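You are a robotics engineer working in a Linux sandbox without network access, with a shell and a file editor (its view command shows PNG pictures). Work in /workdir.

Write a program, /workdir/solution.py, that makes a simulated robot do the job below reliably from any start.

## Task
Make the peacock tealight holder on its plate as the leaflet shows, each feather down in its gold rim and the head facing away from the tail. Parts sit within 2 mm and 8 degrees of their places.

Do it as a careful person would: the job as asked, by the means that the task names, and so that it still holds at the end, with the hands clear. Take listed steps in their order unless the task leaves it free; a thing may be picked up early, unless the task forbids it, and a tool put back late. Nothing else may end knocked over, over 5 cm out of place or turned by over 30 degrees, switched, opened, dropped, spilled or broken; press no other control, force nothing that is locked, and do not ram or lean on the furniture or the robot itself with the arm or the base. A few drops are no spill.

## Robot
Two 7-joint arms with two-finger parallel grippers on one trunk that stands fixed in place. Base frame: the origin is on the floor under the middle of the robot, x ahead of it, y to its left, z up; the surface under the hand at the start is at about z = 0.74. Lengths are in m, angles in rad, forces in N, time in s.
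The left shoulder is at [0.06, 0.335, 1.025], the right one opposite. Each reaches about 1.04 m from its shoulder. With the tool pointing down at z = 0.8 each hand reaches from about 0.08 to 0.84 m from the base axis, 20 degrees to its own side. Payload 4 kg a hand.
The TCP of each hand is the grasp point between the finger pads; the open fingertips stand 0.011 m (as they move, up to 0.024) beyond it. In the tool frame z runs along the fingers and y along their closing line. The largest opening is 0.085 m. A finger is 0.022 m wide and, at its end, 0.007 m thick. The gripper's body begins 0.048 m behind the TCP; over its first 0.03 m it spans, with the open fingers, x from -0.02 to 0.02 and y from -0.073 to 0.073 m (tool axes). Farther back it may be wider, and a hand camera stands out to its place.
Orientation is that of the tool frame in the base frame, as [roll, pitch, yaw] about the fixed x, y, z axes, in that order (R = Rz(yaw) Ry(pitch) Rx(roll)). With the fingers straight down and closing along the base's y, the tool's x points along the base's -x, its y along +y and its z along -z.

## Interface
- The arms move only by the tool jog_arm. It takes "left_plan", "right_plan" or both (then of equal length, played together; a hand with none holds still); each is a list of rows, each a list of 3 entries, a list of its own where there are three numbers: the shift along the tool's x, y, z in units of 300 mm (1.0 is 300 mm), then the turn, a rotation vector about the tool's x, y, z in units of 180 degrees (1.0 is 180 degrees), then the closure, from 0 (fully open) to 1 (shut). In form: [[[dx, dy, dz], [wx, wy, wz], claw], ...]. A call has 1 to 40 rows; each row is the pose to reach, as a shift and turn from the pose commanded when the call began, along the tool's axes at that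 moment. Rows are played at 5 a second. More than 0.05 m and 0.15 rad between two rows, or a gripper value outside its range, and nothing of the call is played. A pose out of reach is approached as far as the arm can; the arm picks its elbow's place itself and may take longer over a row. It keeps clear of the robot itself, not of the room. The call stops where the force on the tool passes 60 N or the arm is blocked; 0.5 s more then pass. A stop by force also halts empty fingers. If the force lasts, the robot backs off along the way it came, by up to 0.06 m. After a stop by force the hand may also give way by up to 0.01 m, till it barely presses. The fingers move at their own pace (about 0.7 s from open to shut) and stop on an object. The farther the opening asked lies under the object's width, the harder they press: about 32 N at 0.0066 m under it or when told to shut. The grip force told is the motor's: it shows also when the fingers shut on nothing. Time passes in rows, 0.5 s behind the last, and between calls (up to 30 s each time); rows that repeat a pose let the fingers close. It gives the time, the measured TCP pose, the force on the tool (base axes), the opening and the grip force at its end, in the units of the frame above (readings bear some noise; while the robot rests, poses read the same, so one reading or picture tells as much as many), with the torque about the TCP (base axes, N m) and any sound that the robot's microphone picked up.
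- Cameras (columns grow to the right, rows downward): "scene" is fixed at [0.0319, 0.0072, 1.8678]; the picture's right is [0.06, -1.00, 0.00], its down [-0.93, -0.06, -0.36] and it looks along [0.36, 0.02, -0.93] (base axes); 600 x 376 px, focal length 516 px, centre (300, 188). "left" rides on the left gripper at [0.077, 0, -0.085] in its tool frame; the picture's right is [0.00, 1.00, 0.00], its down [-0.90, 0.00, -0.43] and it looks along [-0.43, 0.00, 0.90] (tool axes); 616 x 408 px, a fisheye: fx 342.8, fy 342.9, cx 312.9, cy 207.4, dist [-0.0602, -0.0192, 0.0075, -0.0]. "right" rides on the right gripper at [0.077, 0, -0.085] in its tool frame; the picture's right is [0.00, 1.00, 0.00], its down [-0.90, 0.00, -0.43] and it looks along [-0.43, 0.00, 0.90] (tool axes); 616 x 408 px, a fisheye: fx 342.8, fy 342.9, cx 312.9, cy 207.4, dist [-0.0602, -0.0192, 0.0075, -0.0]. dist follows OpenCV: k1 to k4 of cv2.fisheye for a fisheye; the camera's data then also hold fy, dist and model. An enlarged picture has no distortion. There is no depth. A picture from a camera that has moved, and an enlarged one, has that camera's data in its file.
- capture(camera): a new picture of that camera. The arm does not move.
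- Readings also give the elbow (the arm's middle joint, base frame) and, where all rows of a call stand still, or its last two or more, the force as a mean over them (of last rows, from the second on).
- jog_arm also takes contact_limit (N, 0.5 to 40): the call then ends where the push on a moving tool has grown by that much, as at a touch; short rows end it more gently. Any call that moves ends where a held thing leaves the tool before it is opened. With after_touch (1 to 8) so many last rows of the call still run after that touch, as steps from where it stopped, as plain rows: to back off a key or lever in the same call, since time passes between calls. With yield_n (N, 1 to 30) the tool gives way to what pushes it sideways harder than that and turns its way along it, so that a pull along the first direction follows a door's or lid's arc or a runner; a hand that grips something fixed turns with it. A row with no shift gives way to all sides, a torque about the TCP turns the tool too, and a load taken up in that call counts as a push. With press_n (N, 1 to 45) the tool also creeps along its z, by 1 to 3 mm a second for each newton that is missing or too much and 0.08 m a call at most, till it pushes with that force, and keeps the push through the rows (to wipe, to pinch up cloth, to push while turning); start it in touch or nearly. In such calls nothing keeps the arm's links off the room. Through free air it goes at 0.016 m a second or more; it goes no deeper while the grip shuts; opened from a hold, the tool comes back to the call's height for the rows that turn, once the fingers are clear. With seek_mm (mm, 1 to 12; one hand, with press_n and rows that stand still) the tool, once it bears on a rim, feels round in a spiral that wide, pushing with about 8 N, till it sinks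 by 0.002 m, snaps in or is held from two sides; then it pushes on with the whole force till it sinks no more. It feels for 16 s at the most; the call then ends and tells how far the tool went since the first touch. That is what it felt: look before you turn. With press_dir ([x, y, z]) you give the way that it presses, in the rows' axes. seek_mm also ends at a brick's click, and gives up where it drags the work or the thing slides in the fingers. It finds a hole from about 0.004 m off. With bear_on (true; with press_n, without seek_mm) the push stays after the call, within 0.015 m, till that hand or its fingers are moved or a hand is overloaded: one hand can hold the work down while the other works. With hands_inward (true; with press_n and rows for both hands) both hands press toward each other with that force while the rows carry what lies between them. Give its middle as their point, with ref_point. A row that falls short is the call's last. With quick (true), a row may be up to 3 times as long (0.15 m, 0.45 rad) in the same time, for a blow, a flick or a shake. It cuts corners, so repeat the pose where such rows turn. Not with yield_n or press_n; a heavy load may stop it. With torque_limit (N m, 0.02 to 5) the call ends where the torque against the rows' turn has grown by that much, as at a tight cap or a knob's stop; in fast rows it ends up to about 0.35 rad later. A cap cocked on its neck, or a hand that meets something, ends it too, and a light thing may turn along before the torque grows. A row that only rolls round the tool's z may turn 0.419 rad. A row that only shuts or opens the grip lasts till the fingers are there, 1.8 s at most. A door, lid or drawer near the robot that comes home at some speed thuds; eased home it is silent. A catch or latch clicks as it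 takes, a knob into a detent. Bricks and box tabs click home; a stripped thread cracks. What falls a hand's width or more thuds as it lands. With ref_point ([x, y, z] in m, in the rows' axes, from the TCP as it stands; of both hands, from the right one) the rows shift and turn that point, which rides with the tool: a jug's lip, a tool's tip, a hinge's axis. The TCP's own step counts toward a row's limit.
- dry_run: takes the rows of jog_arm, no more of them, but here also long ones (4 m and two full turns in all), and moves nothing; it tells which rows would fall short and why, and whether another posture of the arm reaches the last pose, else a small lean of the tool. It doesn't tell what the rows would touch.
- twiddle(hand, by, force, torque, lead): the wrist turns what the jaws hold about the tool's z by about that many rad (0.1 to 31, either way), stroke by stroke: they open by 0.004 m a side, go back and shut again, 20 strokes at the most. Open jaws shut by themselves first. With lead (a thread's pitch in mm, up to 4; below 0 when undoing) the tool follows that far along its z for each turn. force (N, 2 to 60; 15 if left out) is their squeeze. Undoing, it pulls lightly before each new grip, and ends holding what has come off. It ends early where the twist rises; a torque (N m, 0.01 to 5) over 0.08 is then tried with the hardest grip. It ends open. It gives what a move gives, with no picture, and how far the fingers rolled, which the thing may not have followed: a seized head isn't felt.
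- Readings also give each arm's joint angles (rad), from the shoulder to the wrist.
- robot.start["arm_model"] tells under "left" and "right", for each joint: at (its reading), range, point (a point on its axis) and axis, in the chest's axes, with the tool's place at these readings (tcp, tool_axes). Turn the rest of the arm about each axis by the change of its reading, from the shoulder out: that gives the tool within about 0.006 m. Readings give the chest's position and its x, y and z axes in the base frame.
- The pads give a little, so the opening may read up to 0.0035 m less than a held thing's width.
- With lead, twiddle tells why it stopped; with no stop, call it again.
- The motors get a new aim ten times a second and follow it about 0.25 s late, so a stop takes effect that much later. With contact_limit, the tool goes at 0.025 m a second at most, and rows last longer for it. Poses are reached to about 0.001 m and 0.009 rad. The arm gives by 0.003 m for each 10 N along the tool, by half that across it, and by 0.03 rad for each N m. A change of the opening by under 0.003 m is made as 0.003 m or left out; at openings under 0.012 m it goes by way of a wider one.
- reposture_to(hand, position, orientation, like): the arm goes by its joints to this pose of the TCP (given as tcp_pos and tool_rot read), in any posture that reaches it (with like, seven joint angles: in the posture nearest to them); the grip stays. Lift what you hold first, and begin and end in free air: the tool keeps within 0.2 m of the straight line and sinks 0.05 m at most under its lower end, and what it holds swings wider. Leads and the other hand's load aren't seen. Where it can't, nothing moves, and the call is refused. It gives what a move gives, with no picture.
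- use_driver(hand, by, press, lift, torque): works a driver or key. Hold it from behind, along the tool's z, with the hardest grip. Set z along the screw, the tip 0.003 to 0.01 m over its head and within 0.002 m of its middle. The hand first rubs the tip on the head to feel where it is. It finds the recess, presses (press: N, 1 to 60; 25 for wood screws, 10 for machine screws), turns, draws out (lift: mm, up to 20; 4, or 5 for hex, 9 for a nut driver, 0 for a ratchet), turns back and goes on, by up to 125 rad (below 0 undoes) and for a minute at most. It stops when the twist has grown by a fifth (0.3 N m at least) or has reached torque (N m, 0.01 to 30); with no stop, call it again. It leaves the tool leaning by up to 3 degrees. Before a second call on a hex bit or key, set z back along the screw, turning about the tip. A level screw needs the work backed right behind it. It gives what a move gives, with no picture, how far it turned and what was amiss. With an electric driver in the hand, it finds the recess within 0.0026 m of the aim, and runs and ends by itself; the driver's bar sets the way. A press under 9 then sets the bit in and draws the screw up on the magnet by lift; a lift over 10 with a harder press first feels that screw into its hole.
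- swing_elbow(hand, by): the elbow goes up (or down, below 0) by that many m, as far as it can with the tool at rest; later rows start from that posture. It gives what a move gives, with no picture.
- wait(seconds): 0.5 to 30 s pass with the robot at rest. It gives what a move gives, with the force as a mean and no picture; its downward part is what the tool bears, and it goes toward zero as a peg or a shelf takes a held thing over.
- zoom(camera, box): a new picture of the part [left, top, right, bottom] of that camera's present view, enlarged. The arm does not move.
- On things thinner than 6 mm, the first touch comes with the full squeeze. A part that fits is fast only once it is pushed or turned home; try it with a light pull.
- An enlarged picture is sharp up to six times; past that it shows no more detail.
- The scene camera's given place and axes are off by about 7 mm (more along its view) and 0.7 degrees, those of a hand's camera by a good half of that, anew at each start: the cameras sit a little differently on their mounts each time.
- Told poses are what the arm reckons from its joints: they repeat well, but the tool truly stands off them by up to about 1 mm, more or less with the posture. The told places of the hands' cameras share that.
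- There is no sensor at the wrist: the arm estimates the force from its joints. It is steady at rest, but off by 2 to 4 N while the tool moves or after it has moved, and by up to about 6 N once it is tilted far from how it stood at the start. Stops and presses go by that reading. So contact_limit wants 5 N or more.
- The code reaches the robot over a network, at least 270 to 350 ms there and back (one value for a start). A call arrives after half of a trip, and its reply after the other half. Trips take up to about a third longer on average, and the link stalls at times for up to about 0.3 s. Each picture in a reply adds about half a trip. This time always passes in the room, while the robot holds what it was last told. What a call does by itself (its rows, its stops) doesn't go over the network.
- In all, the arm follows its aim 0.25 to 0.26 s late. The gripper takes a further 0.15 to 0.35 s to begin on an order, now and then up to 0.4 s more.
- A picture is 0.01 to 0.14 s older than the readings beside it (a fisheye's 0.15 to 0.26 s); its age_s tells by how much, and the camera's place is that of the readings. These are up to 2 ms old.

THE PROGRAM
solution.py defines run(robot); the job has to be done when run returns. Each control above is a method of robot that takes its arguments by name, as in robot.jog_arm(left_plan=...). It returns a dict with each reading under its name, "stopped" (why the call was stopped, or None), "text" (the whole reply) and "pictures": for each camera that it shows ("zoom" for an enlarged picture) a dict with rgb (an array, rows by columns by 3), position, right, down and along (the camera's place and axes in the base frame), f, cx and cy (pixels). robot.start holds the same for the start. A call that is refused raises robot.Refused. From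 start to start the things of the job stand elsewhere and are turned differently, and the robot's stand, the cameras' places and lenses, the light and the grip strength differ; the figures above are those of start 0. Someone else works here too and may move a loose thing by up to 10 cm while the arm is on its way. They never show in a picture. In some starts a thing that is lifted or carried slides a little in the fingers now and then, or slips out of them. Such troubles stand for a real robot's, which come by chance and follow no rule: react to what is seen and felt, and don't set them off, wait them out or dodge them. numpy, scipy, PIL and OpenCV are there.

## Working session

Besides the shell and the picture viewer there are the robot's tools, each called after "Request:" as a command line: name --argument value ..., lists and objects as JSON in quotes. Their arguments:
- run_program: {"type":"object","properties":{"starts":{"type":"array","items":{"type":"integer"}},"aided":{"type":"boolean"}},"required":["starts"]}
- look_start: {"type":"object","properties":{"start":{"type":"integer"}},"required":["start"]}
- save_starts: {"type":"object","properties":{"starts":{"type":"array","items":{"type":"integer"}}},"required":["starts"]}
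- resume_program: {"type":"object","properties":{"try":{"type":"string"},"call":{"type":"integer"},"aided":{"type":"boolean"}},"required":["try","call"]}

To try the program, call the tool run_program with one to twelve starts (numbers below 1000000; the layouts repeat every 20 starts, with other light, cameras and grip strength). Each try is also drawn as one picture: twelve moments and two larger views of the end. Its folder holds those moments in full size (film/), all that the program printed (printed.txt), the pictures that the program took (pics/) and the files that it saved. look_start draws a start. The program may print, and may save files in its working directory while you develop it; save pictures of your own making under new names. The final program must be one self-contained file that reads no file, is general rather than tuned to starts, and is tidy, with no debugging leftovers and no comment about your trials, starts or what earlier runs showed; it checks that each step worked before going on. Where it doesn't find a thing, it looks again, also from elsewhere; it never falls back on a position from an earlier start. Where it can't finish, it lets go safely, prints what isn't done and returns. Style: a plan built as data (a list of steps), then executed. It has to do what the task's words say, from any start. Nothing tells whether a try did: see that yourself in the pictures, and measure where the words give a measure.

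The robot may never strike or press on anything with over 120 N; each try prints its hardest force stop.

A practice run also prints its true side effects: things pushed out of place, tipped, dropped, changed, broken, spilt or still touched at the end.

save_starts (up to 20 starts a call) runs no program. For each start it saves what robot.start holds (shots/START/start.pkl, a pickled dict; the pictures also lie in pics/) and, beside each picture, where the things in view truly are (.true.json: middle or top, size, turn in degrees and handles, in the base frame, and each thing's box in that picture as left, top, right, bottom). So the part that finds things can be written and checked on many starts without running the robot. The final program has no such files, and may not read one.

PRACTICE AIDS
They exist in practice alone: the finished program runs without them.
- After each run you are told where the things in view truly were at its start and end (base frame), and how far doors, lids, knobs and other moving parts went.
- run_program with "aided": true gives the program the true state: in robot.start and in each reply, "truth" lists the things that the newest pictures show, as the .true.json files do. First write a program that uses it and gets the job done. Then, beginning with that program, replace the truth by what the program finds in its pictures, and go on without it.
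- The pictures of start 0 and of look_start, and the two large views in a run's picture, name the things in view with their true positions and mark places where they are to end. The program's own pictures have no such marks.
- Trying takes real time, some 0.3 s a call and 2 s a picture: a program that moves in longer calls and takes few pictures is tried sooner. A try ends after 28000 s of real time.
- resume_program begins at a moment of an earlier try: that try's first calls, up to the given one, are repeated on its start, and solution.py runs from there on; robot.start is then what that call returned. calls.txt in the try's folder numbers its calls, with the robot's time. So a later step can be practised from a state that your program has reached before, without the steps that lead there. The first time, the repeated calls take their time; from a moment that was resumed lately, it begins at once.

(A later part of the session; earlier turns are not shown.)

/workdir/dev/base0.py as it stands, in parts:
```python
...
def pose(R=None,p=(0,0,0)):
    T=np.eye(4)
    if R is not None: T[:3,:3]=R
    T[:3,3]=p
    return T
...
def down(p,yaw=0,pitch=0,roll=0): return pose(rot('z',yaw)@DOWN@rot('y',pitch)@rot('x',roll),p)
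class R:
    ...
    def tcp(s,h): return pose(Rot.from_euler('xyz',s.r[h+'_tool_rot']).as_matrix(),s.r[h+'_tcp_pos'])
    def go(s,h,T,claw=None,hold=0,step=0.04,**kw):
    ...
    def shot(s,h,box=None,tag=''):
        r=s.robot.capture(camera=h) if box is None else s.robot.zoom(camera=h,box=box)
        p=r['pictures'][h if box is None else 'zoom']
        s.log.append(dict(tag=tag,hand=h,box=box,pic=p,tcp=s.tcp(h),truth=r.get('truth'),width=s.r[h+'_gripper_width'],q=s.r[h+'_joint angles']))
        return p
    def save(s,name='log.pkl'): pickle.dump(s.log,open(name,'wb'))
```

```bash
cd /workdir; ls runs/004_start0; cat > dev/mont.py <<'E'
import numpy as np, cv2, pickle, sys
from PIL import Image
def mont(ims,cols,name,scale=1):
    h=max(i.shape[0] for i in ims); w=max(i.shape[1] for i in ims)
    rows=(len(ims)+cols-1)//cols
    M=np.zeros((rows*h,cols*w,3),np.uint8)
    for k,i in enumerate(ims):
        M[k//cols*h:k//cols*h+i.shape[0],k%cols*w:k%cols*w+i.shape[1]]=i
    if scale!=1: M=cv2.resize(M,None,fx=scale,fy=scale,interpolation=cv2.INTER_AREA if scale<1 else cv2.INTER_CUBIC)
    Image.fromarray(M).save('/workdir/pics/'+name)
E
python3 - <<'E'
import sys; sys.path.insert(0,'dev')
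from mont import *
L=pickle.load(open('runs/004_start0/log.pkl','rb'))
mont([L[i]['pic']['rgb'] for i in (0,1,2,3,4,5,6,9,10)],3,'m.png')
print(L[0]['truth'])
E
```

```text
calls.txt
film
film.png
log.pkl
pics
printed.txt
solution.py
[{'name': 'peacock plate', 'centre': [0.412, 0.025, 0.772], 'size': [0.25, 0.215, 0.042], 'yaw': -90.0, 'tilt': 0, 'foot_top_z': [0.751, 0.793]}, {'name': 'purple silk bangle', 'centre': [0.254, -0.163, 0.756], 'size': [0.063, 0.063, 0.01], 'yaw': 89.0, 'tilt': 0, 'foot_top_z': [0.751, 0.761]}, {'name': 'gold silk bangle', 'centre': [0.373, -0.188, 0.756], 'size': [0.063, 0.063, 0.01], 'yaw': -2.0, 'tilt': 0, 'foot_top_z': [0.751, 0.761]}, {'name': 'purple silk bangle', 'centre': [0.497, -0.361, 0.745], 'size': [0.063, 0.063, 0.01], 'yaw': -144.0, 'tilt': 0, 'foot_top_z': [0.74, 0.75]}, {'name': 'candle cup', 'centre': [0.235, -0.047, 0.757], 'size': [0.045, 0.045, 0.021], 'yaw': -100.0, 'tilt': 22, 'foot_top_z': [0.738, 0.777]}, {'name': 'tealight', 'centre': [0.533, -0.16, 0.759], 'size': [0.038, 0.038, 0.016], 'yaw': -172.0, 'tilt': 0, 'foot_top_z': [0.751, 0.767]}, {'name': 'peacock head', 'centre': [0.405, -0.365, 0.78], 'size': [0.023, 0.028, 0.081], 'yaw': 1.0, 'tilt': 0, 'foot_top_z': [0.74, 0.821]}, {'name': 'large teal feather', 'centre': [0.459, 0.187, 0.757], 'size': [0.035, 0.024, 0.012], 'yaw': -48.0, 'tilt': 0, 'foot_top_z': [0.751, 0.763]}, {'name': 'large blue feather', 'centre': [0.538, 0.264, 0.757], 'size': [0.035, 0.024, 0.012], 'yaw': 10.0, 'tilt': 0, 'foot_top_z': [0.751, 0.763]}, {'name': 'large teal feather', 'centre': [0.28, 0.414, 0.746], 'size': [0.035, 0.024, 0.012], 'yaw': -98.0, 'tilt': 0, 'foot_top_z': [0.74, 0.752]}, {'name': 'large blue feather', 'centre': [0.232, 0.014, 0.749], 'size': [0.035, 0.024, 0.012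], 'yaw': 94.0, 'tilt': 90, 'foot_top_z': [0.731, 0.768]}, {'name': 'large teal feather', 'centre': [0.336, 0.409, 0.746], 'size': [0.035, 0.024, 0.012], 'yaw': 32.0, 'tilt': 0, 'foot_top_z': [0.74, 0.752]}, {'name': 'large blue feather', 'centre': [0.305, 0.329, 0.757], 'size': [0.035, 0.024, 0.012], 'yaw': 123.0, 'tilt': 0, 'foot_top_z': [0.751, 0.763]}, {'name': 'large teal feather', 'centre': [0.347, 0.224, 0.757], 'size': [0.035, 0.024, 0.012], 'yaw': 65.0, 'tilt': 0, 'foot_top_z': [0.751, 0.763]}, {'name': 'small green feather', 'centre': [0.255, 0.125, 0.757], 'size': [0.023, 0.016, 0.012], 'yaw': -32.0, 'tilt': 0, 'foot_top_z': [0.751, 0.763]}, {'name': 'small green feather', 'centre': [0.223, 0.344, 0.746], 'size': [0.023, 0.016, 0.012], 'yaw': -113.0, 'tilt': 180, 'foot_top_z': [0.74, 0.752]}]
```

View /workdir/pics/m.png

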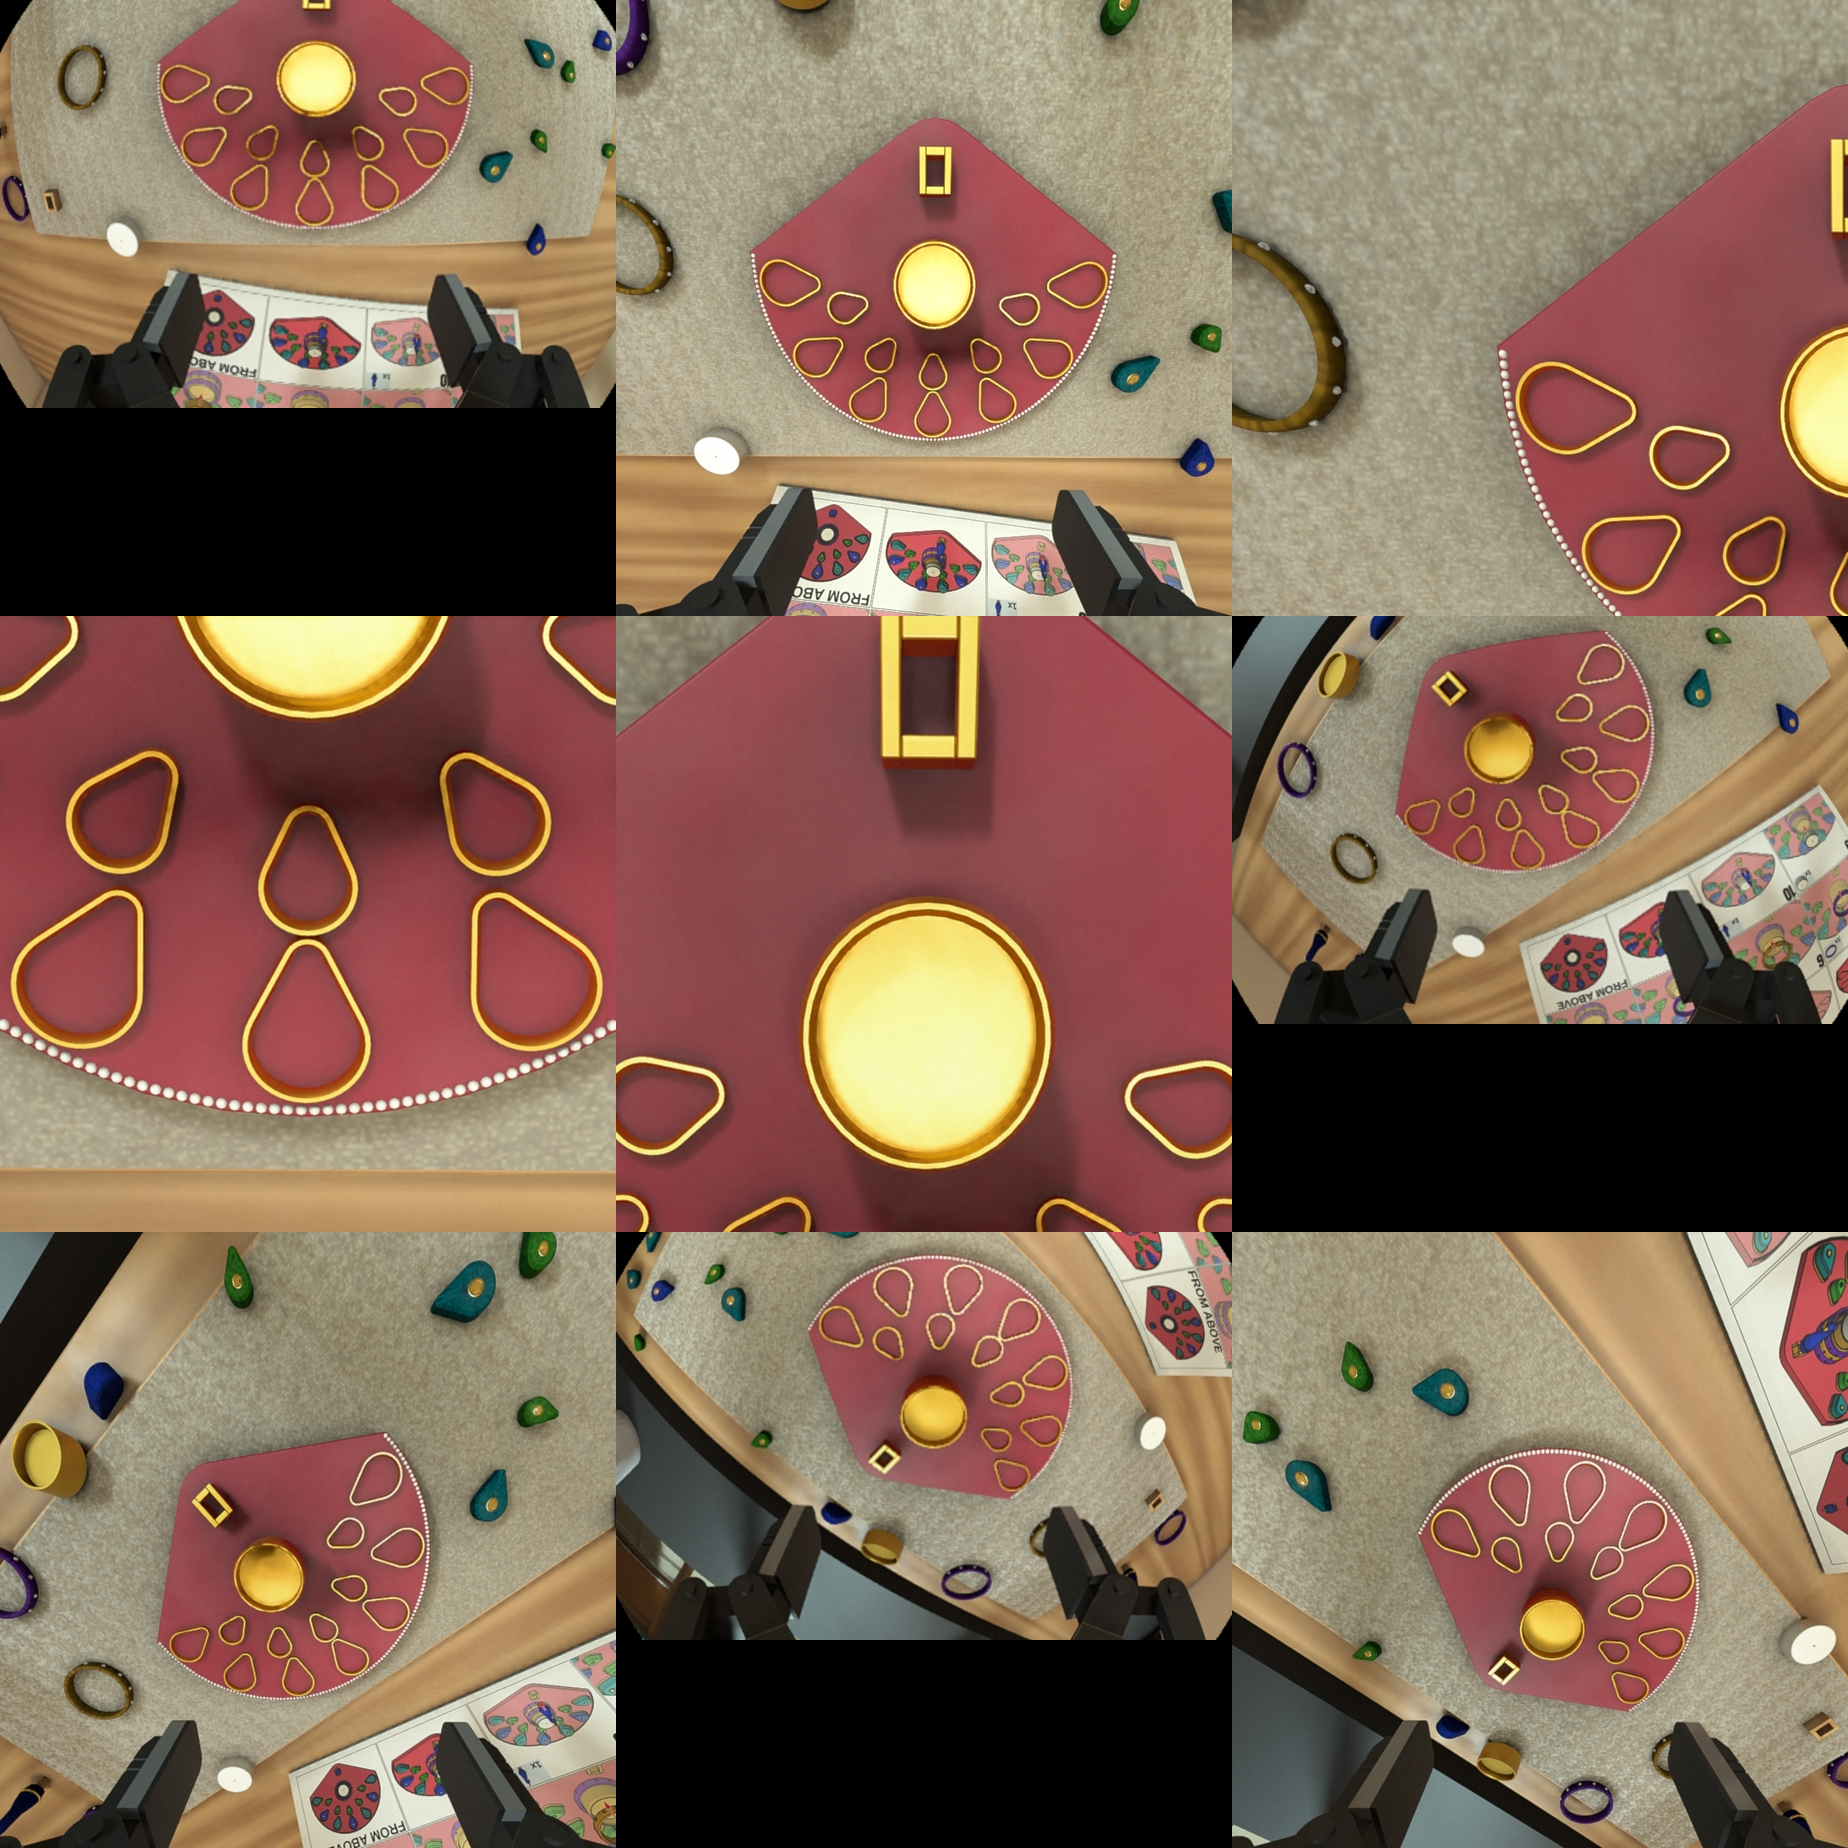

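```bash
cd /workdir; cat >> dev/base0.py <<'E'
CAM=pose(np.array([[0,1,0],[-0.9028,0,-0.43],[-0.43,0,0.9028]]).T,[0.077,0,-0.085])
def fish(Pc):
    r=np.hypot(Pc[0],Pc[1]); th=np.arctan2(r,Pc[2]); k=[-0.0602,-0.0192,0.0075]
    td=th*(1+k[0]*th**2+k[1]*th**4+k[2]*th**6)
    return np.array([312.9,207.4])+342.8*td*Pc[:2]/max(r,1e-9)
def zoom_on(s,h,P,rad,tag=''):
    Pc=(np.linalg.inv(s.tcp(h)@CAM)@np.r_[P,1])[:3]
    u=fish(Pc); a=342.8*rad/np.linalg.norm(Pc)
    b=[int(max(0,u[0]-a)),int(max(0,u[1]-a)),int(min(616,u[0]+a)),int(min(408,u[1]+a))]
    return s.shot(h,b,tag)
def view(P,dist,yaw,pitch=0,ang=0.3):
    T=down([0,0,0],yaw,pitch)
    local=CAM[:3,3]+dist*np.array([-np.sin(ang),0,np.cos(ang)])
    T[:3,3]=np.array(P)-T[:3,:3]@local
    return T
E
cat dev/base0.py > solution.py; cat >> solution.py <<'E'
def run(robot):
    s=R(robot)
    h='right'
    P=[0.40,0.025,0.77]
    for yaw,pitch,dist in ((0,0,0.25),(0,0.5,0.25),(-1.0,0.45,0.25),(-1.57,0,0.25),(-1.57,-0.4,0.25),(-2.4,0.4,0.25),(-3.14,0,0.25),(-4.2,0.4,0.25),(-4.7,0,0.25),(-3.14,0,0.2),(-1.57,0,0.2),(0,0,0.2)):
        s.go(h,view(P,dist,yaw,pitch,0.43)); zoom_on(s,h,P,0.125,'plate')
        if pitch>0.3:
            zoom_on(s,h,[0.395,0.025,0.78],0.04,'post'); zoom_on(s,h,[0.335,0.025,0.77],0.03,'socket')
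    for c in (0.2,0.4,0.6,0.8,1.0,0):
        s.go(h,s.tcp(h),claw=c,hold=5); s.shot(h,[150,200,470,408],'fingers')
    for name,P,rad in (('green',[0.255,0.125,0.757],0.025),('teal',[0.459,0.187,0.757],0.03),('side',[0.232,0.014,0.749],0.03),('cup',[0.235,-0.047,0.757],0.04),('purple',[0.254,-0.163,0.756],0.05),('gold',[0.373,-0.188,0.756],0.05),('light',[0.533,-0.16,0.759],0.04),('head',[0.405,-0.365,0.78],0.055)):
        ys=[(-0.3,0),(-0.3,0.4),(-1.6,0.5),(-3.1,0.3)] if name!='head' else [(-0.3,0),(-0.3,0.6),(-1.0,0.7),(-1.57,0.7),(-2.3,0.7),(-3.14,0.7),(-4.7,0.7),(-3.14,0)]
        for yaw,pitch in ys:
            s.go(h,view(P,0.2 if name!='head' else 0.23,yaw,pitch,0.43)); zoom_on(s,h,P,rad,name)
        s.go(h,view(P,0.25,-1.5,0,0.43))
    s.save()
E
```

```text
(no output)
```

Request:
run_program --starts '[0]'

```text
start 0: the program ran to its end; ended at 171 s after 124 calls; force stops 0; side effects: none; picture: runs/005_start0/film.png
truly, at the start (base frame, m): peacock plate middle [0.412, 0.025, 0.772], turned -90.0 degrees; purple silk bangle middle [0.254, -0.163, 0.756], turned 89.0 degrees; gold silk bangle middle [0.373, -0.188, 0.756], turned -2.0 degrees; purple silk bangle middle [0.497, -0.361, 0.745], turned -144.0 degrees; candle cup middle [0.235, -0.047, 0.757], turned -100.0 degrees; tealight middle [0.533, -0.16, 0.759], turned -172.0 degrees; peacock head middle [0.405, -0.365, 0.78], turned 1.0 degrees; large teal feather middle [0.459, 0.187, 0.757], turned -48.0 degrees; large blue feather middle [0.538, 0.264, 0.757], turned 10.0 degrees; large teal feather middle [0.28, 0.414, 0.746], turned -98.0 degrees; large blue feather middle [0.232, 0.014, 0.749], turned 94.0 degrees; large teal feather middle [0.336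, 0.409, 0.746], turned 32.0 degrees; large blue feather middle [0.305, 0.329, 0.757], turned 123.0 degrees; large teal feather middle [0.347, 0.224, 0.757], turned 65.0 degrees; small green feather middle [0.255, 0.125, 0.757], turned -32.0 degrees; small green feather middle [0.223, 0.344, 0.746], turned -113.0 degrees
truly, at the end (base frame, m): peacock plate middle [0.412, 0.025, 0.772], turned -90.0 degrees; purple silk bangle middle [0.254, -0.163, 0.756], turned 89.0 degrees; gold silk bangle middle [0.373, -0.188, 0.756], turned -2.0 degrees; purple silk bangle middle [0.497, -0.361, 0.745], turned -144.0 degrees; candle cup middle [0.235, -0.047, 0.757], turned -100.0 degrees; tealight middle [0.533, -0.16, 0.759], turned -172.0 degrees; peacock head middle [0.405, -0.365, 0.78], turned 1.0 degrees; large teal feather middle [0.459, 0.187, 0.757], turned -48.0 degrees; large blue feather middle [0.538, 0.264, 0.757], turned 10.0 degrees; large teal feather middle [0.28, 0.414, 0.746], turned -98.0 degrees; large blue feather middle [0.232, 0.014, 0.749], turned 94.0 degrees; large teal feather middle [0.336, 0.409, 0.746], turned 32.0 degrees; large blue feather middle [0.305, 0.329, 0.757], turned 123.0 degrees; large teal feather middle [0.347, 0.224, 0.757], turned 65.0 degrees; small green feather middle [0.255, 0.125, 0.757], turned -32.0 degrees; small green feather middle [0.223, 0.344, 0.746], turned -113.0 degrees
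105 -0.1609  0.8534] err [ 0.9 -0.6 -0.1] [ 0.008 -0.003  0.002] None q [-0.339, 1.367, -1.749, 1.948, -1.527, -1.653, 1.571] F [0.1, 1.0, -0.4] w 0.0853 150.3
go right [ 0.5311 -0.1329  0.9012] err [-5.  -5.  10.2] [-0.05   0.047  0.322] None q [-0.199, 1.511, -2.032, 1.592, -1.593, -1.979, 3.06] F [0.9, 1.0, 0.1] w 0.0853 153.7
go right [ 0.387  -0.3594  0.9041] err [-67.2 250.3  12.9] [-0.076  0.007  1.514] None q [-0.178, 1.555, -2.096, 1.599, -1.55, -2.047, 3.061] F [-0.8, 1.1, -0.7] w 0.0853 154.7
go right [ 0.457  -0.3811  0.8931] err [  3.9 250.2   5. ] [-0.526 -0.473  1.442] None q [-0.178, 1.555, -2.094, 1.599, -1.55, -2.047, 3.061] F [-0.8, 1.0, -0.6] w 0.0853 156.3
go right [ 0.4404 -0.4201  0.8871] err [146.3 220.9 118.4] [-0.336 -0.629  0.76 ] None q [-0.182, 1.555, -2.096, 1.595, -1.557, -2.049, 3.063] F [-0.4, 0.8, -0.7] w 0.0853 157.8
go right [ 0.4051 -0.4305  0.8871] err [207.1 111.2 169.4] [-0.12  -0.611  0.221] None q [-0.246, 1.581, -2.136, 1.663, -1.578, -2.049, 3.06] F [-0.3, -0.1, -0.7] w 0.0853 159.4
go right [ 0.3614 -0.4138  0.8871] err [157.2 -39.7 130.4] [ 0.112 -0.409 -0.328] stopped in row 4 (right hand): the arm was blocked (forearm on something outside); the commanded pose is now the measured one q [-0.595, 1.576, -2.135, 2.019, -1.695, -1.824, 2.894] F [0.4, 1.6, -0.3] w 0.0853 162.3
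go right [ 0.3395 -0.3651  0.8871] err [  93.5 -128.9   78.5] [ 0.499 -0.326 -1.028] stopped in row 2 (right hand): the arm was blocked (forearm on something outside); the commanded pose is now the measured one q [-0.618, 1.567, -2.126, 2.061, -1.695, -1.794, 2.829] F [0.1, 0.5, -0.4] w 0.0853 164.0
go right [ 0.4042 -0.2995  0.8871] err [-52.9 -55.3 -42.2] [ 1.256 -0.051 -2.329] stopped in row 2 (right hand): the arm was blocked; the commanded pose is now the measured one q [-0.621, 1.548, -2.1, 2.089, -1.686, -1.758, 2.756] F [0.8, 1.0, -0.2] w 0.0853 165.7
go right [ 0.4239 -0.365   0.9041] err [  29.6 -136.8   23.1] [ 0.129  0.287 -1.053] stopped in row 2 (right hand): the arm was blocked (forearm on something outside); the commanded pose is now the measured one q [-0.597, 1.581, -2.124, 2.091, -1.686, -1.798, 2.704] F [0.7, 0.8, -0.5] w 0.0853 168.2
go right [ 0.4031 -0.3379  0.9222] err [83.6 36.6 30.7] [-0.067  0.199  0.353] stopped in row 3 (right hand): the arm was blocked (forearm on something outside); the commanded pose is now the measured one q [-0.588, 1.58, -2.189, 2.051, -1.791, -1.92, 2.923] F [-0.3, 1.2, 0.3] w 0.0853 170.9
```

```bash
cd /workdir; grep '^go' runs/005_start0/printed.txt | sed -e 's/go right//' -e 's/F \[.*w / /' | cut -c1-170 | head -50
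```

```text
 [0.3728 0.025  0.9122] err [-0.1  0.5  0.6] [-0. -0.  0.] None q [0.836, 0.518, -0.014, 1.62, 0.007, 1.002, 2.29]  0.0853 1.5
 [0.4443 0.025  0.9079] err [ 0.8 -0.5 -0.5] [ 0.    -0.002 -0.003] None q [0.541, 0.941, -0.115, 0.935, -0.192, 1.676, 2.536]  0.0853 3.8
 [ 0.4202 -0.0064  0.9099] err [-0.4 -0.3 -0.2] [-0.     0.002  0.008] None q [0.44, 0.578, -0.012, 1.637, -0.517, 1.045, 1.972]  0.0853 7.8
 [0.4    0.0522 0.9122] err [ 0.7 -0.5  0.1] [-0.006 -0.005 -0.004] None q [1.056, 0.607, 0.342, 1.485, -0.209, 1.086, 0.904]  0.0853 11.4
 [0.3999 0.1055 0.8904] err [-0.7  0.6 -0.3] [ 0.001  0.007 -0.002] None q [1.161, 0.984, 0.391, 0.885, -0.079, 1.625, 0.698]  0.0853 13.4
 [0.3776 0.0045 0.9116] err [-0.2 -0.7  0.4] [-0.    -0.006 -0.   ] None q [1.244, 0.325, 0.518, 2.094, -0.384, 0.389, 0.288]  0.0853 16.5
 [0.4272 0.025  0.9122] err [ 0.1  0.5 -0.8] [-0.002  0.006  0.006] None q [1.206, 0.672, 0.747, 1.503, -0.476, 1.154, -0.377]  0.0853 20.1
 [0.3851 0.0514 0.9116] err [-0.6 -0.4 -0.5] [ 0.005 -0.002  0.001] None q [1.625, 0.956, 1.175, 1.368, -0.469, 1.365, -1.595]  0.0853 23.1
 [ 0.4003 -0.0022  0.9122] err [0.5 0.2 0.6] [-0.009  0.004 -0.001] None q [1.438, 0.763, 1.178, 1.644, -0.737, 1.257, -1.665]  0.0853 26.6
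 [0.4064 0.025  0.8668] err [ 0.   0.  -0.5] [ 0.001  0.002 -0.001] None q [1.244, 0.707, 0.738, 1.618, -0.536, 1.026, -0.339]  0.0853 30.4
 [0.4    0.0314 0.8668] err [-0.2  0.7 -0.3] [ 0.004 -0.    -0.002] None q [1.021, 0.637, 0.337, 1.6, -0.248, 0.949, 0.974]  0.0853 34.1
 [0.3936 0.025  0.8668] err [0.3 0.3 0.5] [-0.004 -0.005  0.004] None q [0.75, 0.609, -0.101, 1.634, 0.077, 0.897, 2.257]  0.0853 37.9
 [0.3933 0.0253 0.8663] err [0.3 0.1 0.2] [ 0.    -0.     0.003] None q [0.75, 0.609, -0.101, 1.634, 0.077, 0.897, 2.253]  0.0683 40.8
 [0.393  0.0254 0.8661] err [0. 0. 0.] [ 0.  0. -0.] None q [0.75, 0.609, -0.101, 1.634, 0.077, 0.897, 2.253]  0.0513 44.0
 [0.393  0.0254 0.8661] err [0. 0. 0.] [ 0.  0. -0.] None q [0.75, 0.609, -0.101, 1.634, 0.077, 0.897, 2.253]  0.0343 46.9
 [0.393  0.0254 0.8661] err [0. 0. 0.] [ 0.  0. -0.] None q [0.75, 0.609, -0.101, 1.634, 0.077, 0.897, 2.253]  0.0173 49.9
 [0.393  0.0254 0.8661] err [0. 0. 0.] [ 0.  0. -0.] None q [0.75, 0.609, -0.101, 1.634, 0.077, 0.897, 2.253]  0.0 53.0
 [0.393  0.0254 0.8661] err [0.  0.1 0. ] [ 0.  0. -0.] None q [0.75, 0.609, -0.101, 1.634, 0.077, 0.897, 2.253]  0.0853 56.6
 [0.2489 0.1269 0.8538] err [ 0.2 -0.5 -1.1] [0.005 0.    0.001] None q [1.164, 0.641, -0.021, 1.611, 0.017, 0.895, 1.649]  0.0853 58.9
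 [0.2854 0.1156 0.8486] err [-0.4 -0.1  0.2] [-0.     0.001 -0.008] None q [0.747, 0.773, -0.218, 1.489, -0.258, 1.052, 2.082]  0.0853 60.9
 [0.2538 0.0842 0.845 ] err [-0.1 -0.8 -0.4] [-0.003 -0.003  0.007] None q [0.616, 0.517, -0.445, 2.215, -1.068, 0.054, 1.627]  0.0853 64.3
 [0.2325 0.1241 0.8514] err [ 0.6 -0.4  0. ] [ 0.007 -0.    -0.005] None q [1.768, 0.646, 0.574, 1.787, -0.077, 0.689, -1.203]  0.0853 71.4
 [0.2531 0.1521 0.8992] err [-0.3 -0.2  0.7] [0.002 0.    0.003] None q [1.136, 0.632, -0.086, 1.464, 0.056, 1.049, 0.407]  0.0853 75.3
 [0.4529 0.1889 0.8538] err [-0.2 -0.1 -0.2] [0.007 0.004 0.001] None q [0.801, 1.019, -0.335, 0.862, 0.295, 1.304, 1.778]  0.0853 77.9
 [0.4894 0.1776 0.8486] err [0.3 0.6 0.6] [-0.005 -0.004 -0.003] None q [0.658, 1.318, -0.476, 0.29, 0.103, 1.74, 2.025]  0.0853 80.1
 [0.4578 0.1462 0.845 ] err [ 0.3 -0.1 -1.1] [-0.001  0.001 -0.001] None q [0.475, 0.78, -0.361, 1.581, -0.253, 0.483, 1.054]  0.0853 83.5
 [0.4365 0.1861 0.8514] err [-0.   0.4 -0.1] [-0.003  0.    -0.   ] None q [1.41, 0.925, 0.719, 1.271, -0.391, 0.929, -0.726]  0.0853 87.0
 [0.4571 0.2141 0.8992] err [0.4 1.3 0.7] [ 0.006 -0.    -0.   ] None q [0.995, 1.038, 0.213, 0.635, -0.187, 1.484, 0.775]  0.0853 90.9
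 [0.2259 0.0159 0.8458] err [ 1.1 -0.1  1. ] [-0.006 -0.007  0.002] None q [1.075, 0.464, -0.072, 2.014, 0.063, 0.66, 1.653]  0.0853 93.6
 [0.2624 0.0046 0.8406] err [-0.8  0.1  0. ] [ 0.002 -0.002 -0.001] None q [0.539, 0.635, -0.312, 1.85, -0.223, 0.876, 2.192]  0.0853 95.7
 [ 0.2308 -0.0268  0.837 ] err [ 0.1  0.5 -0.1] [-0.    -0.001  0.003] None q [-0.042, 0.698, -1.124, 2.51, -1.122, -0.337, 1.864]  0.0853 99.3
 [0.2095 0.0131 0.8434] err [-1.   0.5 -0.3] [ 0.001 -0.003  0.002] None q [0.674, 0.717, -1.066, 2.128, -1.991, -1.045, 0.728]  0.0853 102.8
 [0.2301 0.0411 0.8912] err [ 0.6 -0.  -0.6] [ 0.006 -0.002 -0.004] None q [0.347, 1.018, -1.525, 1.84, -2.105, -1.391, 2.663]  0.0853 106.6
 [ 0.2289 -0.0451  0.8538] err [  9.3  27.4 -12.9] [-0.001 -0.002  0.402] None q [0.407, 1.581, -2.108, 2.049, -1.827, -2.049, 3.065]  0.0853 109.1
 [ 0.2654 -0.0564  0.8486] err [50.9 25.7  3.2] [-0.084 -0.398  0.398] None q [0.407, 1.581, -2.107, 2.056, -1.827, -2.047, 3.058]  0.0853 110.6
 [ 0.2338 -0.0878  0.845 ] err [ 8.9 -0.3  1.7] [ 0.027 -0.052 -0.104] None q [-0.215, 1.403, -1.936, 2.532, -1.649, -1.316, 2.402]  0.0853 114.2
 [ 0.2125 -0.0479  0.8514] err [18.  32.2  9.3] [ 0.566  0.134 -1.494] None q [-0.225, 1.374, -1.909, 2.536, -1.642, -1.276, 2.393]  0.0853 115.7
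 [ 0.2331 -0.0199  0.8992] err [ 0.4  1.  -0.1] [ 0.002 -0.005  0.003] None q [0.211, 1.122, -1.749, 1.991, -2.054, -1.543, 2.543]  0.0853 117.8
 [ 0.2479 -0.1611  0.8528] err [ 17.1  39.2 -13.2] [-0.001  0.005  0.357] None q [0.185, 1.585, -2.213, 2.274, -2.009, -2.051, 3.061]  0.0853 120.2
 [ 0.2844 -0.1724  0.8476] err [58.8 38.2  4.6] [-0.071 -0.394  0.353] None q [0.187, 1.58, -2.211, 2.278, -2.012, -2.047, 3.056]  0.0853 121.7
 [ 0.2528 -0.2038  0.844 ] err [24.5 -2.9  6.8] [ 0.075 -0.135 -0.271] None q [-0.438, 1.599, -2.215, 2.527, -1.943, -1.627, 2.819]  0.0853 124.3
 [ 0.2315 -0.1639  0.8504] err [17.6 16.1  5.7] [ 0.54   0.086 -1.681] None q [-0.572, 1.419, -2.028, 2.531, -1.913, -1.356, 2.927]  0.0853 126.2
 [ 0.2521 -0.1359  0.8982] err [ 1.2 -0.3 -0.4] [ 0.002 -0.005  0.003] None q [-0.157, 1.052, -1.848, 2.229, -2.145, -1.459, 2.669]  0.0853 128.2
 [ 0.3669 -0.1861  0.8528] err [ 69.3   7.9 -24.9] [-0.005  0.003  0.673] None q [-0.063, 1.555, -2.199, 2.208, -1.988, -2.049, 3.058]  0.0853 130.2
 [ 0.4034 -0.1974  0.8476] err [110.9   7.8  14.1] [-0.139 -0.384  0.663] None q [-0.061, 1.553, -2.197, 2.21, -1.988, -2.049, 3.056]  0.0853 131.8
 [ 0.3718 -0.2288  0.844 ] err [ 14.  -13.4   0.5] [ 0.029 -0.084 -0.101] None q [-0.483, 1.918, -2.457, 2.265, -1.824, -2.051, 3.065]  0.0853 134.3
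 [ 0.3505 -0.1889  0.8504] err [-0.3 -0.6  0.3] [-0.002  0.004  0.002] None q [-0.283, 1.199, -1.789, 2.419, -1.719, -1.592, 1.016]  0.0853 138.2
 [ 0.3711 -0.1609  0.8982] err [-0.2 -0.4 -0.3] [ 0.004  0.003 -0.001] None q [-0.267, 1.365, -1.986, 2.005, -1.948, -1.843, 2.95]  0.0853 141.9
 [ 0.5269 -0.1581  0.8558] err [131.5 -43.2 -37.4] [-0.002 -0.004  1.06 ] None q [-0.19, 1.515, -2.119, 1.97, -1.857, -2.049, 3.058]  0.0853 143.3
 [ 0.5634 -0.1694  0.8506] err [172.7 -43.2  27. ] [-0.215 -0.367  1.044] None q [-0.19, 1.515, -2.117, 1.972, -1.855, -2.049, 3.058]  0.0853 144.8
```

```bash
cd /workdir; python3 - <<'E'
import sys; sys.path.insert(0,'dev')
from mont import *
L=pickle.load(open('runs/005_start0/log.pkl','rb'))
print([(i,l['tag']) for i,l in enumerate(L)])
idx=[i for i,l in enumerate(L) if l['tag'] in('green','teal','side')]
mont([L[i]['pic']['rgb'] for i in idx]+[L[i]['pic']['rgb'] for i in (2,3,5,6)],4,'m.png',0.55)
idx=[i for i,l in enumerate(L) if l['tag'] in('fingers',)]
mont([L[i]['pic']['rgb'] for i in idx],3,'m2.png',0.7)
E
```

```text
[(0, 'plate'), (1, 'plate'), (2, 'post'), (3, 'socket'), (4, 'plate'), (5, 'post'), (6, 'socket'), (7, 'plate'), (8, 'plate'), (9, 'plate'), (10, 'post'), (11, 'socket'), (12, 'plate'), (13, 'plate'), (14, 'post'), (15, 'socket'), (16, 'plate'), (17, 'plate'), (18, 'plate'), (19, 'plate'), (20, 'fingers'), (21, 'fingers'), (22, 'fingers'), (23, 'fingers'), (24, 'fingers'), (25, 'fingers'), (26, 'green'), (27, 'green'), (28, 'green'), (29, 'green'), (30, 'teal'), (31, 'teal'), (32, 'teal'), (33, 'teal'), (34, 'side'), (35, 'side'), (36, 'side'), (37, 'side'), (38, 'cup'), (39, 'cup'), (40, 'cup'), (41, 'cup'), (42, 'purple'), (43, 'purple'), (44, 'purple'), (45, 'purple'), (46, 'gold'), (47, 'gold'), (48, 'gold'), (49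, 'gold'), (50, 'light'), (51, 'light'), (52, 'light'), (53, 'light'), (54, 'head'), (55, 'head'), (56, 'head'), (57, 'head'), (58, 'head'), (59, 'head'), (60, 'head'), (61, 'head')]
```

View /workdir/pics/m.png

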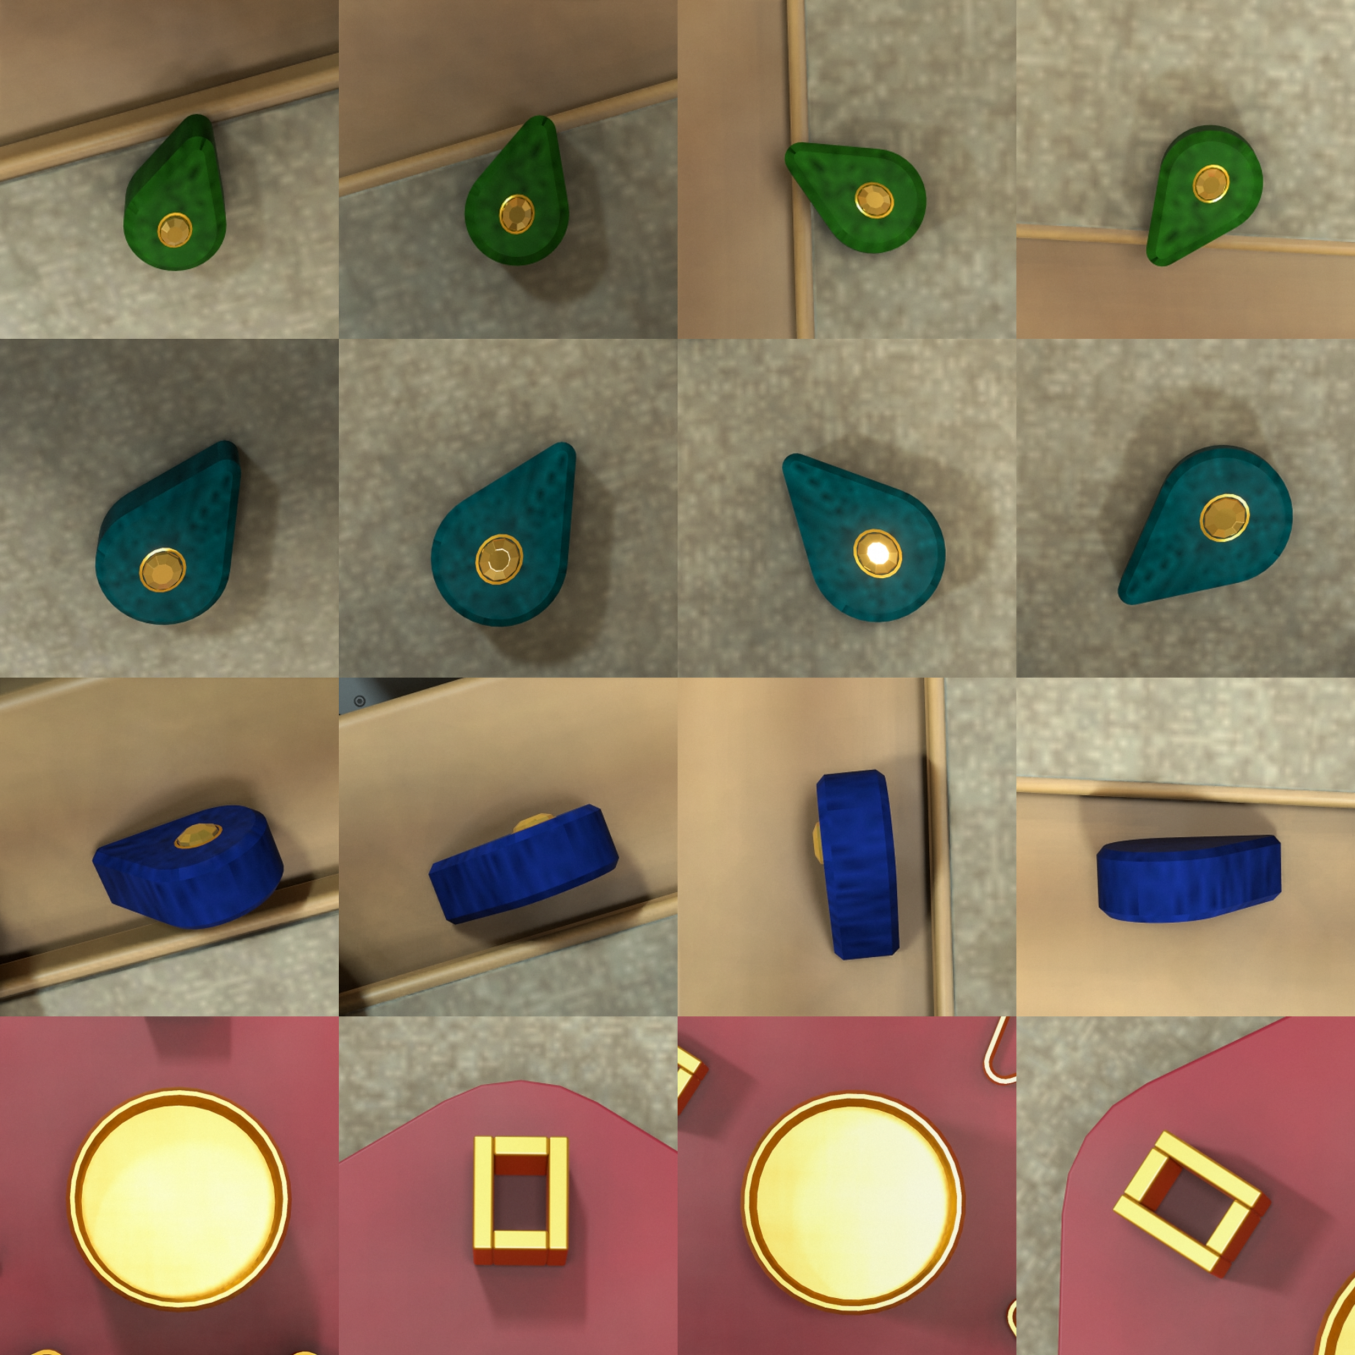

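View /workdir/pics/m2.png

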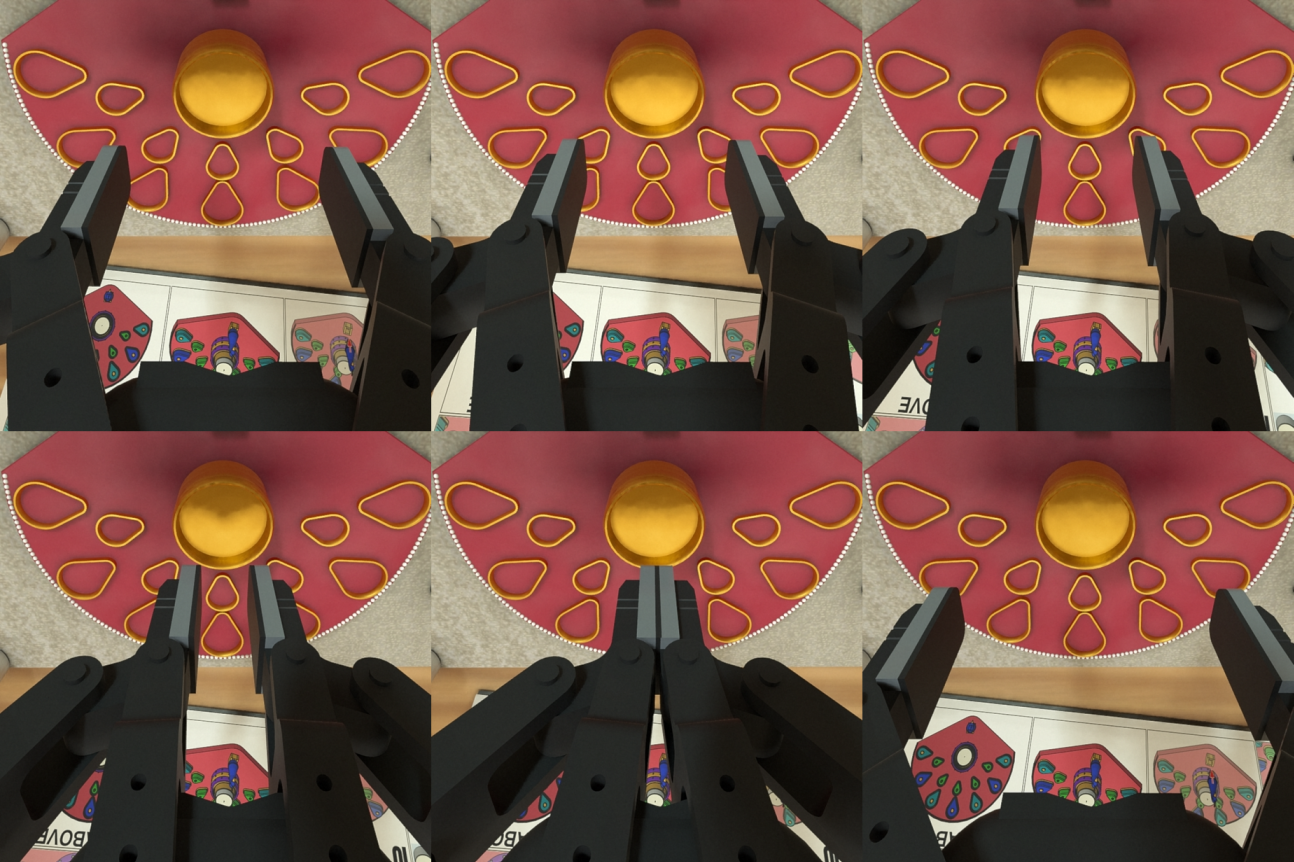

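```bash
cd /workdir; cat >> dev/base0.py <<'E'
class Kin:
    def __init__(s,start,h):
        m=start['arm_model'][h]
        C=np.array(start['chest axes']).T; c=np.array(start['chest position'])
        s.at=np.array(m['at']); s.lim=np.array(m['range'])
        s.pt=np.array(m['point'])@C.T+c; s.ax=np.array(m['axis'])@C.T
        s.ax/=np.linalg.norm(s.ax,axis=1)[:,None]
        s.T0=pose(Rot.from_matrix(C@np.array(m['tool_axes']).T).as_matrix(),C@m['tcp']+c)
        s.h=h
    def fk(s,q):
        T=np.eye(4); P=[];A=[]
        for i in range(7):
            P.append(T[:3,:3]@s.pt[i]+T[:3,3]); A.append(T[:3,:3]@s.ax[i])
            Rm=cv2.Rodrigues(s.ax[i]*(q[i]-s.at[i]))[0]
            T=T@pose(Rm,s.pt[i]-Rm@s.pt[i])
        T=T@s.T0; P=np.array(P);A=np.array(A)
        return T,np.vstack([np.cross(A,T[:3,3]-P).T,A.T]),P
    def ik(s,T,q3=0.):
        sg=1 if s.h=='right' else -1
        d=T[:3,3]-s.pt[1]
        q=np.array([sg*np.arctan2(d[1],d[0]),0.6,q3,1.5,0,1.1,0.])
        Tq=s.fk(q)[0]; D=Tq[:3,:3].T@T[:3,:3]
        q[6]=np.arctan2(D[1,0],D[0,0])*np.sign(s.fk(q)[1][3:,6]@Tq[:3,2])
        for it in range(60):
            Tq,J,P=s.fk(q)
            e=np.r_[T[:3,3]-Tq[:3,3],cv2.Rodrigues(T[:3,:3]@Tq[:3,:3].T)[0].ravel()]
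            if np.linalg.norm(e)<1e-5: break
            J[:,2]=0
            dq=J.T@np.linalg.solve(J@J.T+1e-4*np.eye(6),e)
            q+=dq*min(1,0.3/np.abs(dq).max())
        q=(q+np.pi)%(2*np.pi)-np.pi
        return q,np.linalg.norm(e)
def hop(s,h,T):
    k=Kin(s.robot.start,h)
    best=None
    for q3 in (0,0.3,-0.3,0.6,-0.6):
        q,e=k.ik(T,q3)
        m=np.minimum(q-k.lim[:,0],k.lim[:,1]-q).min()
        if e<1e-3 and m>0.1: best=q;break
    if best is None: print('no ik',q,e); return False
    t0=s.r['time']
    try:
        s.r=s.robot.reposture_to(hand=h,position=list(T[:3,3]),orientation=list(Rot.from_matrix(T[:3,:3]).as_euler('xyz')),like=list(best))
    except s.robot.Refused as ex:
        print('refused',ex); return False
    E=np.linalg.inv(T)@s.tcp(h)
    print('hop',np.round(T[:3,3],3),'err',np.round(E[:3,3]*1000,1),np.round(Rot.from_matrix(E[:3,:3]).as_rotvec(),3),s.r['stopped'],'dq',np.round(np.array(s.r[h+'_joint angles'])-best,2),np.round(best,2),round(s.r['time']-t0,1))
    return True
E
cat dev/base0.py > solution.py; cat >> solution.py <<'E'
def run(robot):
    s=R(robot)
    h='right'
    first=True
    for name,P,rad in (('cup',[0.235,-0.047,0.757],0.04),('purple',[0.254,-0.163,0.756],0.05),('gold',[0.373,-0.188,0.756],0.05),('light',[0.533,-0.16,0.759],0.04),('head',[0.405,-0.365,0.78],0.055)):
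        ys=[(-0.3,0),(-0.3,0.4),(-1.6,-0.35),(-3.1,-0.3)] if name!='head' else [(-0.3,0),(-0.3,-0.5),(-1.0,-0.5),(-1.57,-0.5),(-2.3,-0.5),(-3.14,-0.5),(-3.9,-0.5),(-4.7,-0.5),(-3.14,0),(-1.57,0.4)]
        for yaw,pitch in ys:
            if hop(s,h,view(P,0.2 if name!='head' else 0.24,yaw,pitch,0.43)):
                if first: print(s.r['text']); first=False
                zoom_on(s,h,P,rad,name)
        hop(s,h,view(P,0.27,-1.5,0,0.43))
    s.save()
    hop(s,h,down([0.35,-0.25,0.85],-1))
    T=s.tcp(h); p0=T[:3,3].copy(); R0=T[:3,:3]
    cmd=np.zeros(3)
    for d in [(0,0,0)]+[(0.3,0,0)]*4+[(-0.3,0,0)]*5+[(0,0.3,0)]*4+[(0,-0.3,0)]*5+[(0,0,10),(0,0,0),(0,0,2),(0,0,2),(0,0,-4),(0,0,4)]:
        cmd+=d
        s.r=robot.jog_arm(right_plan=[[list(np.array(d)/300),[0,0,0],0]])
        print(np.round(cmd,1),np.round(R0.T@(s.tcp(h)[:3,3]-p0)*1000,1),s.r['time'])
E
```

```text
(no output)
```

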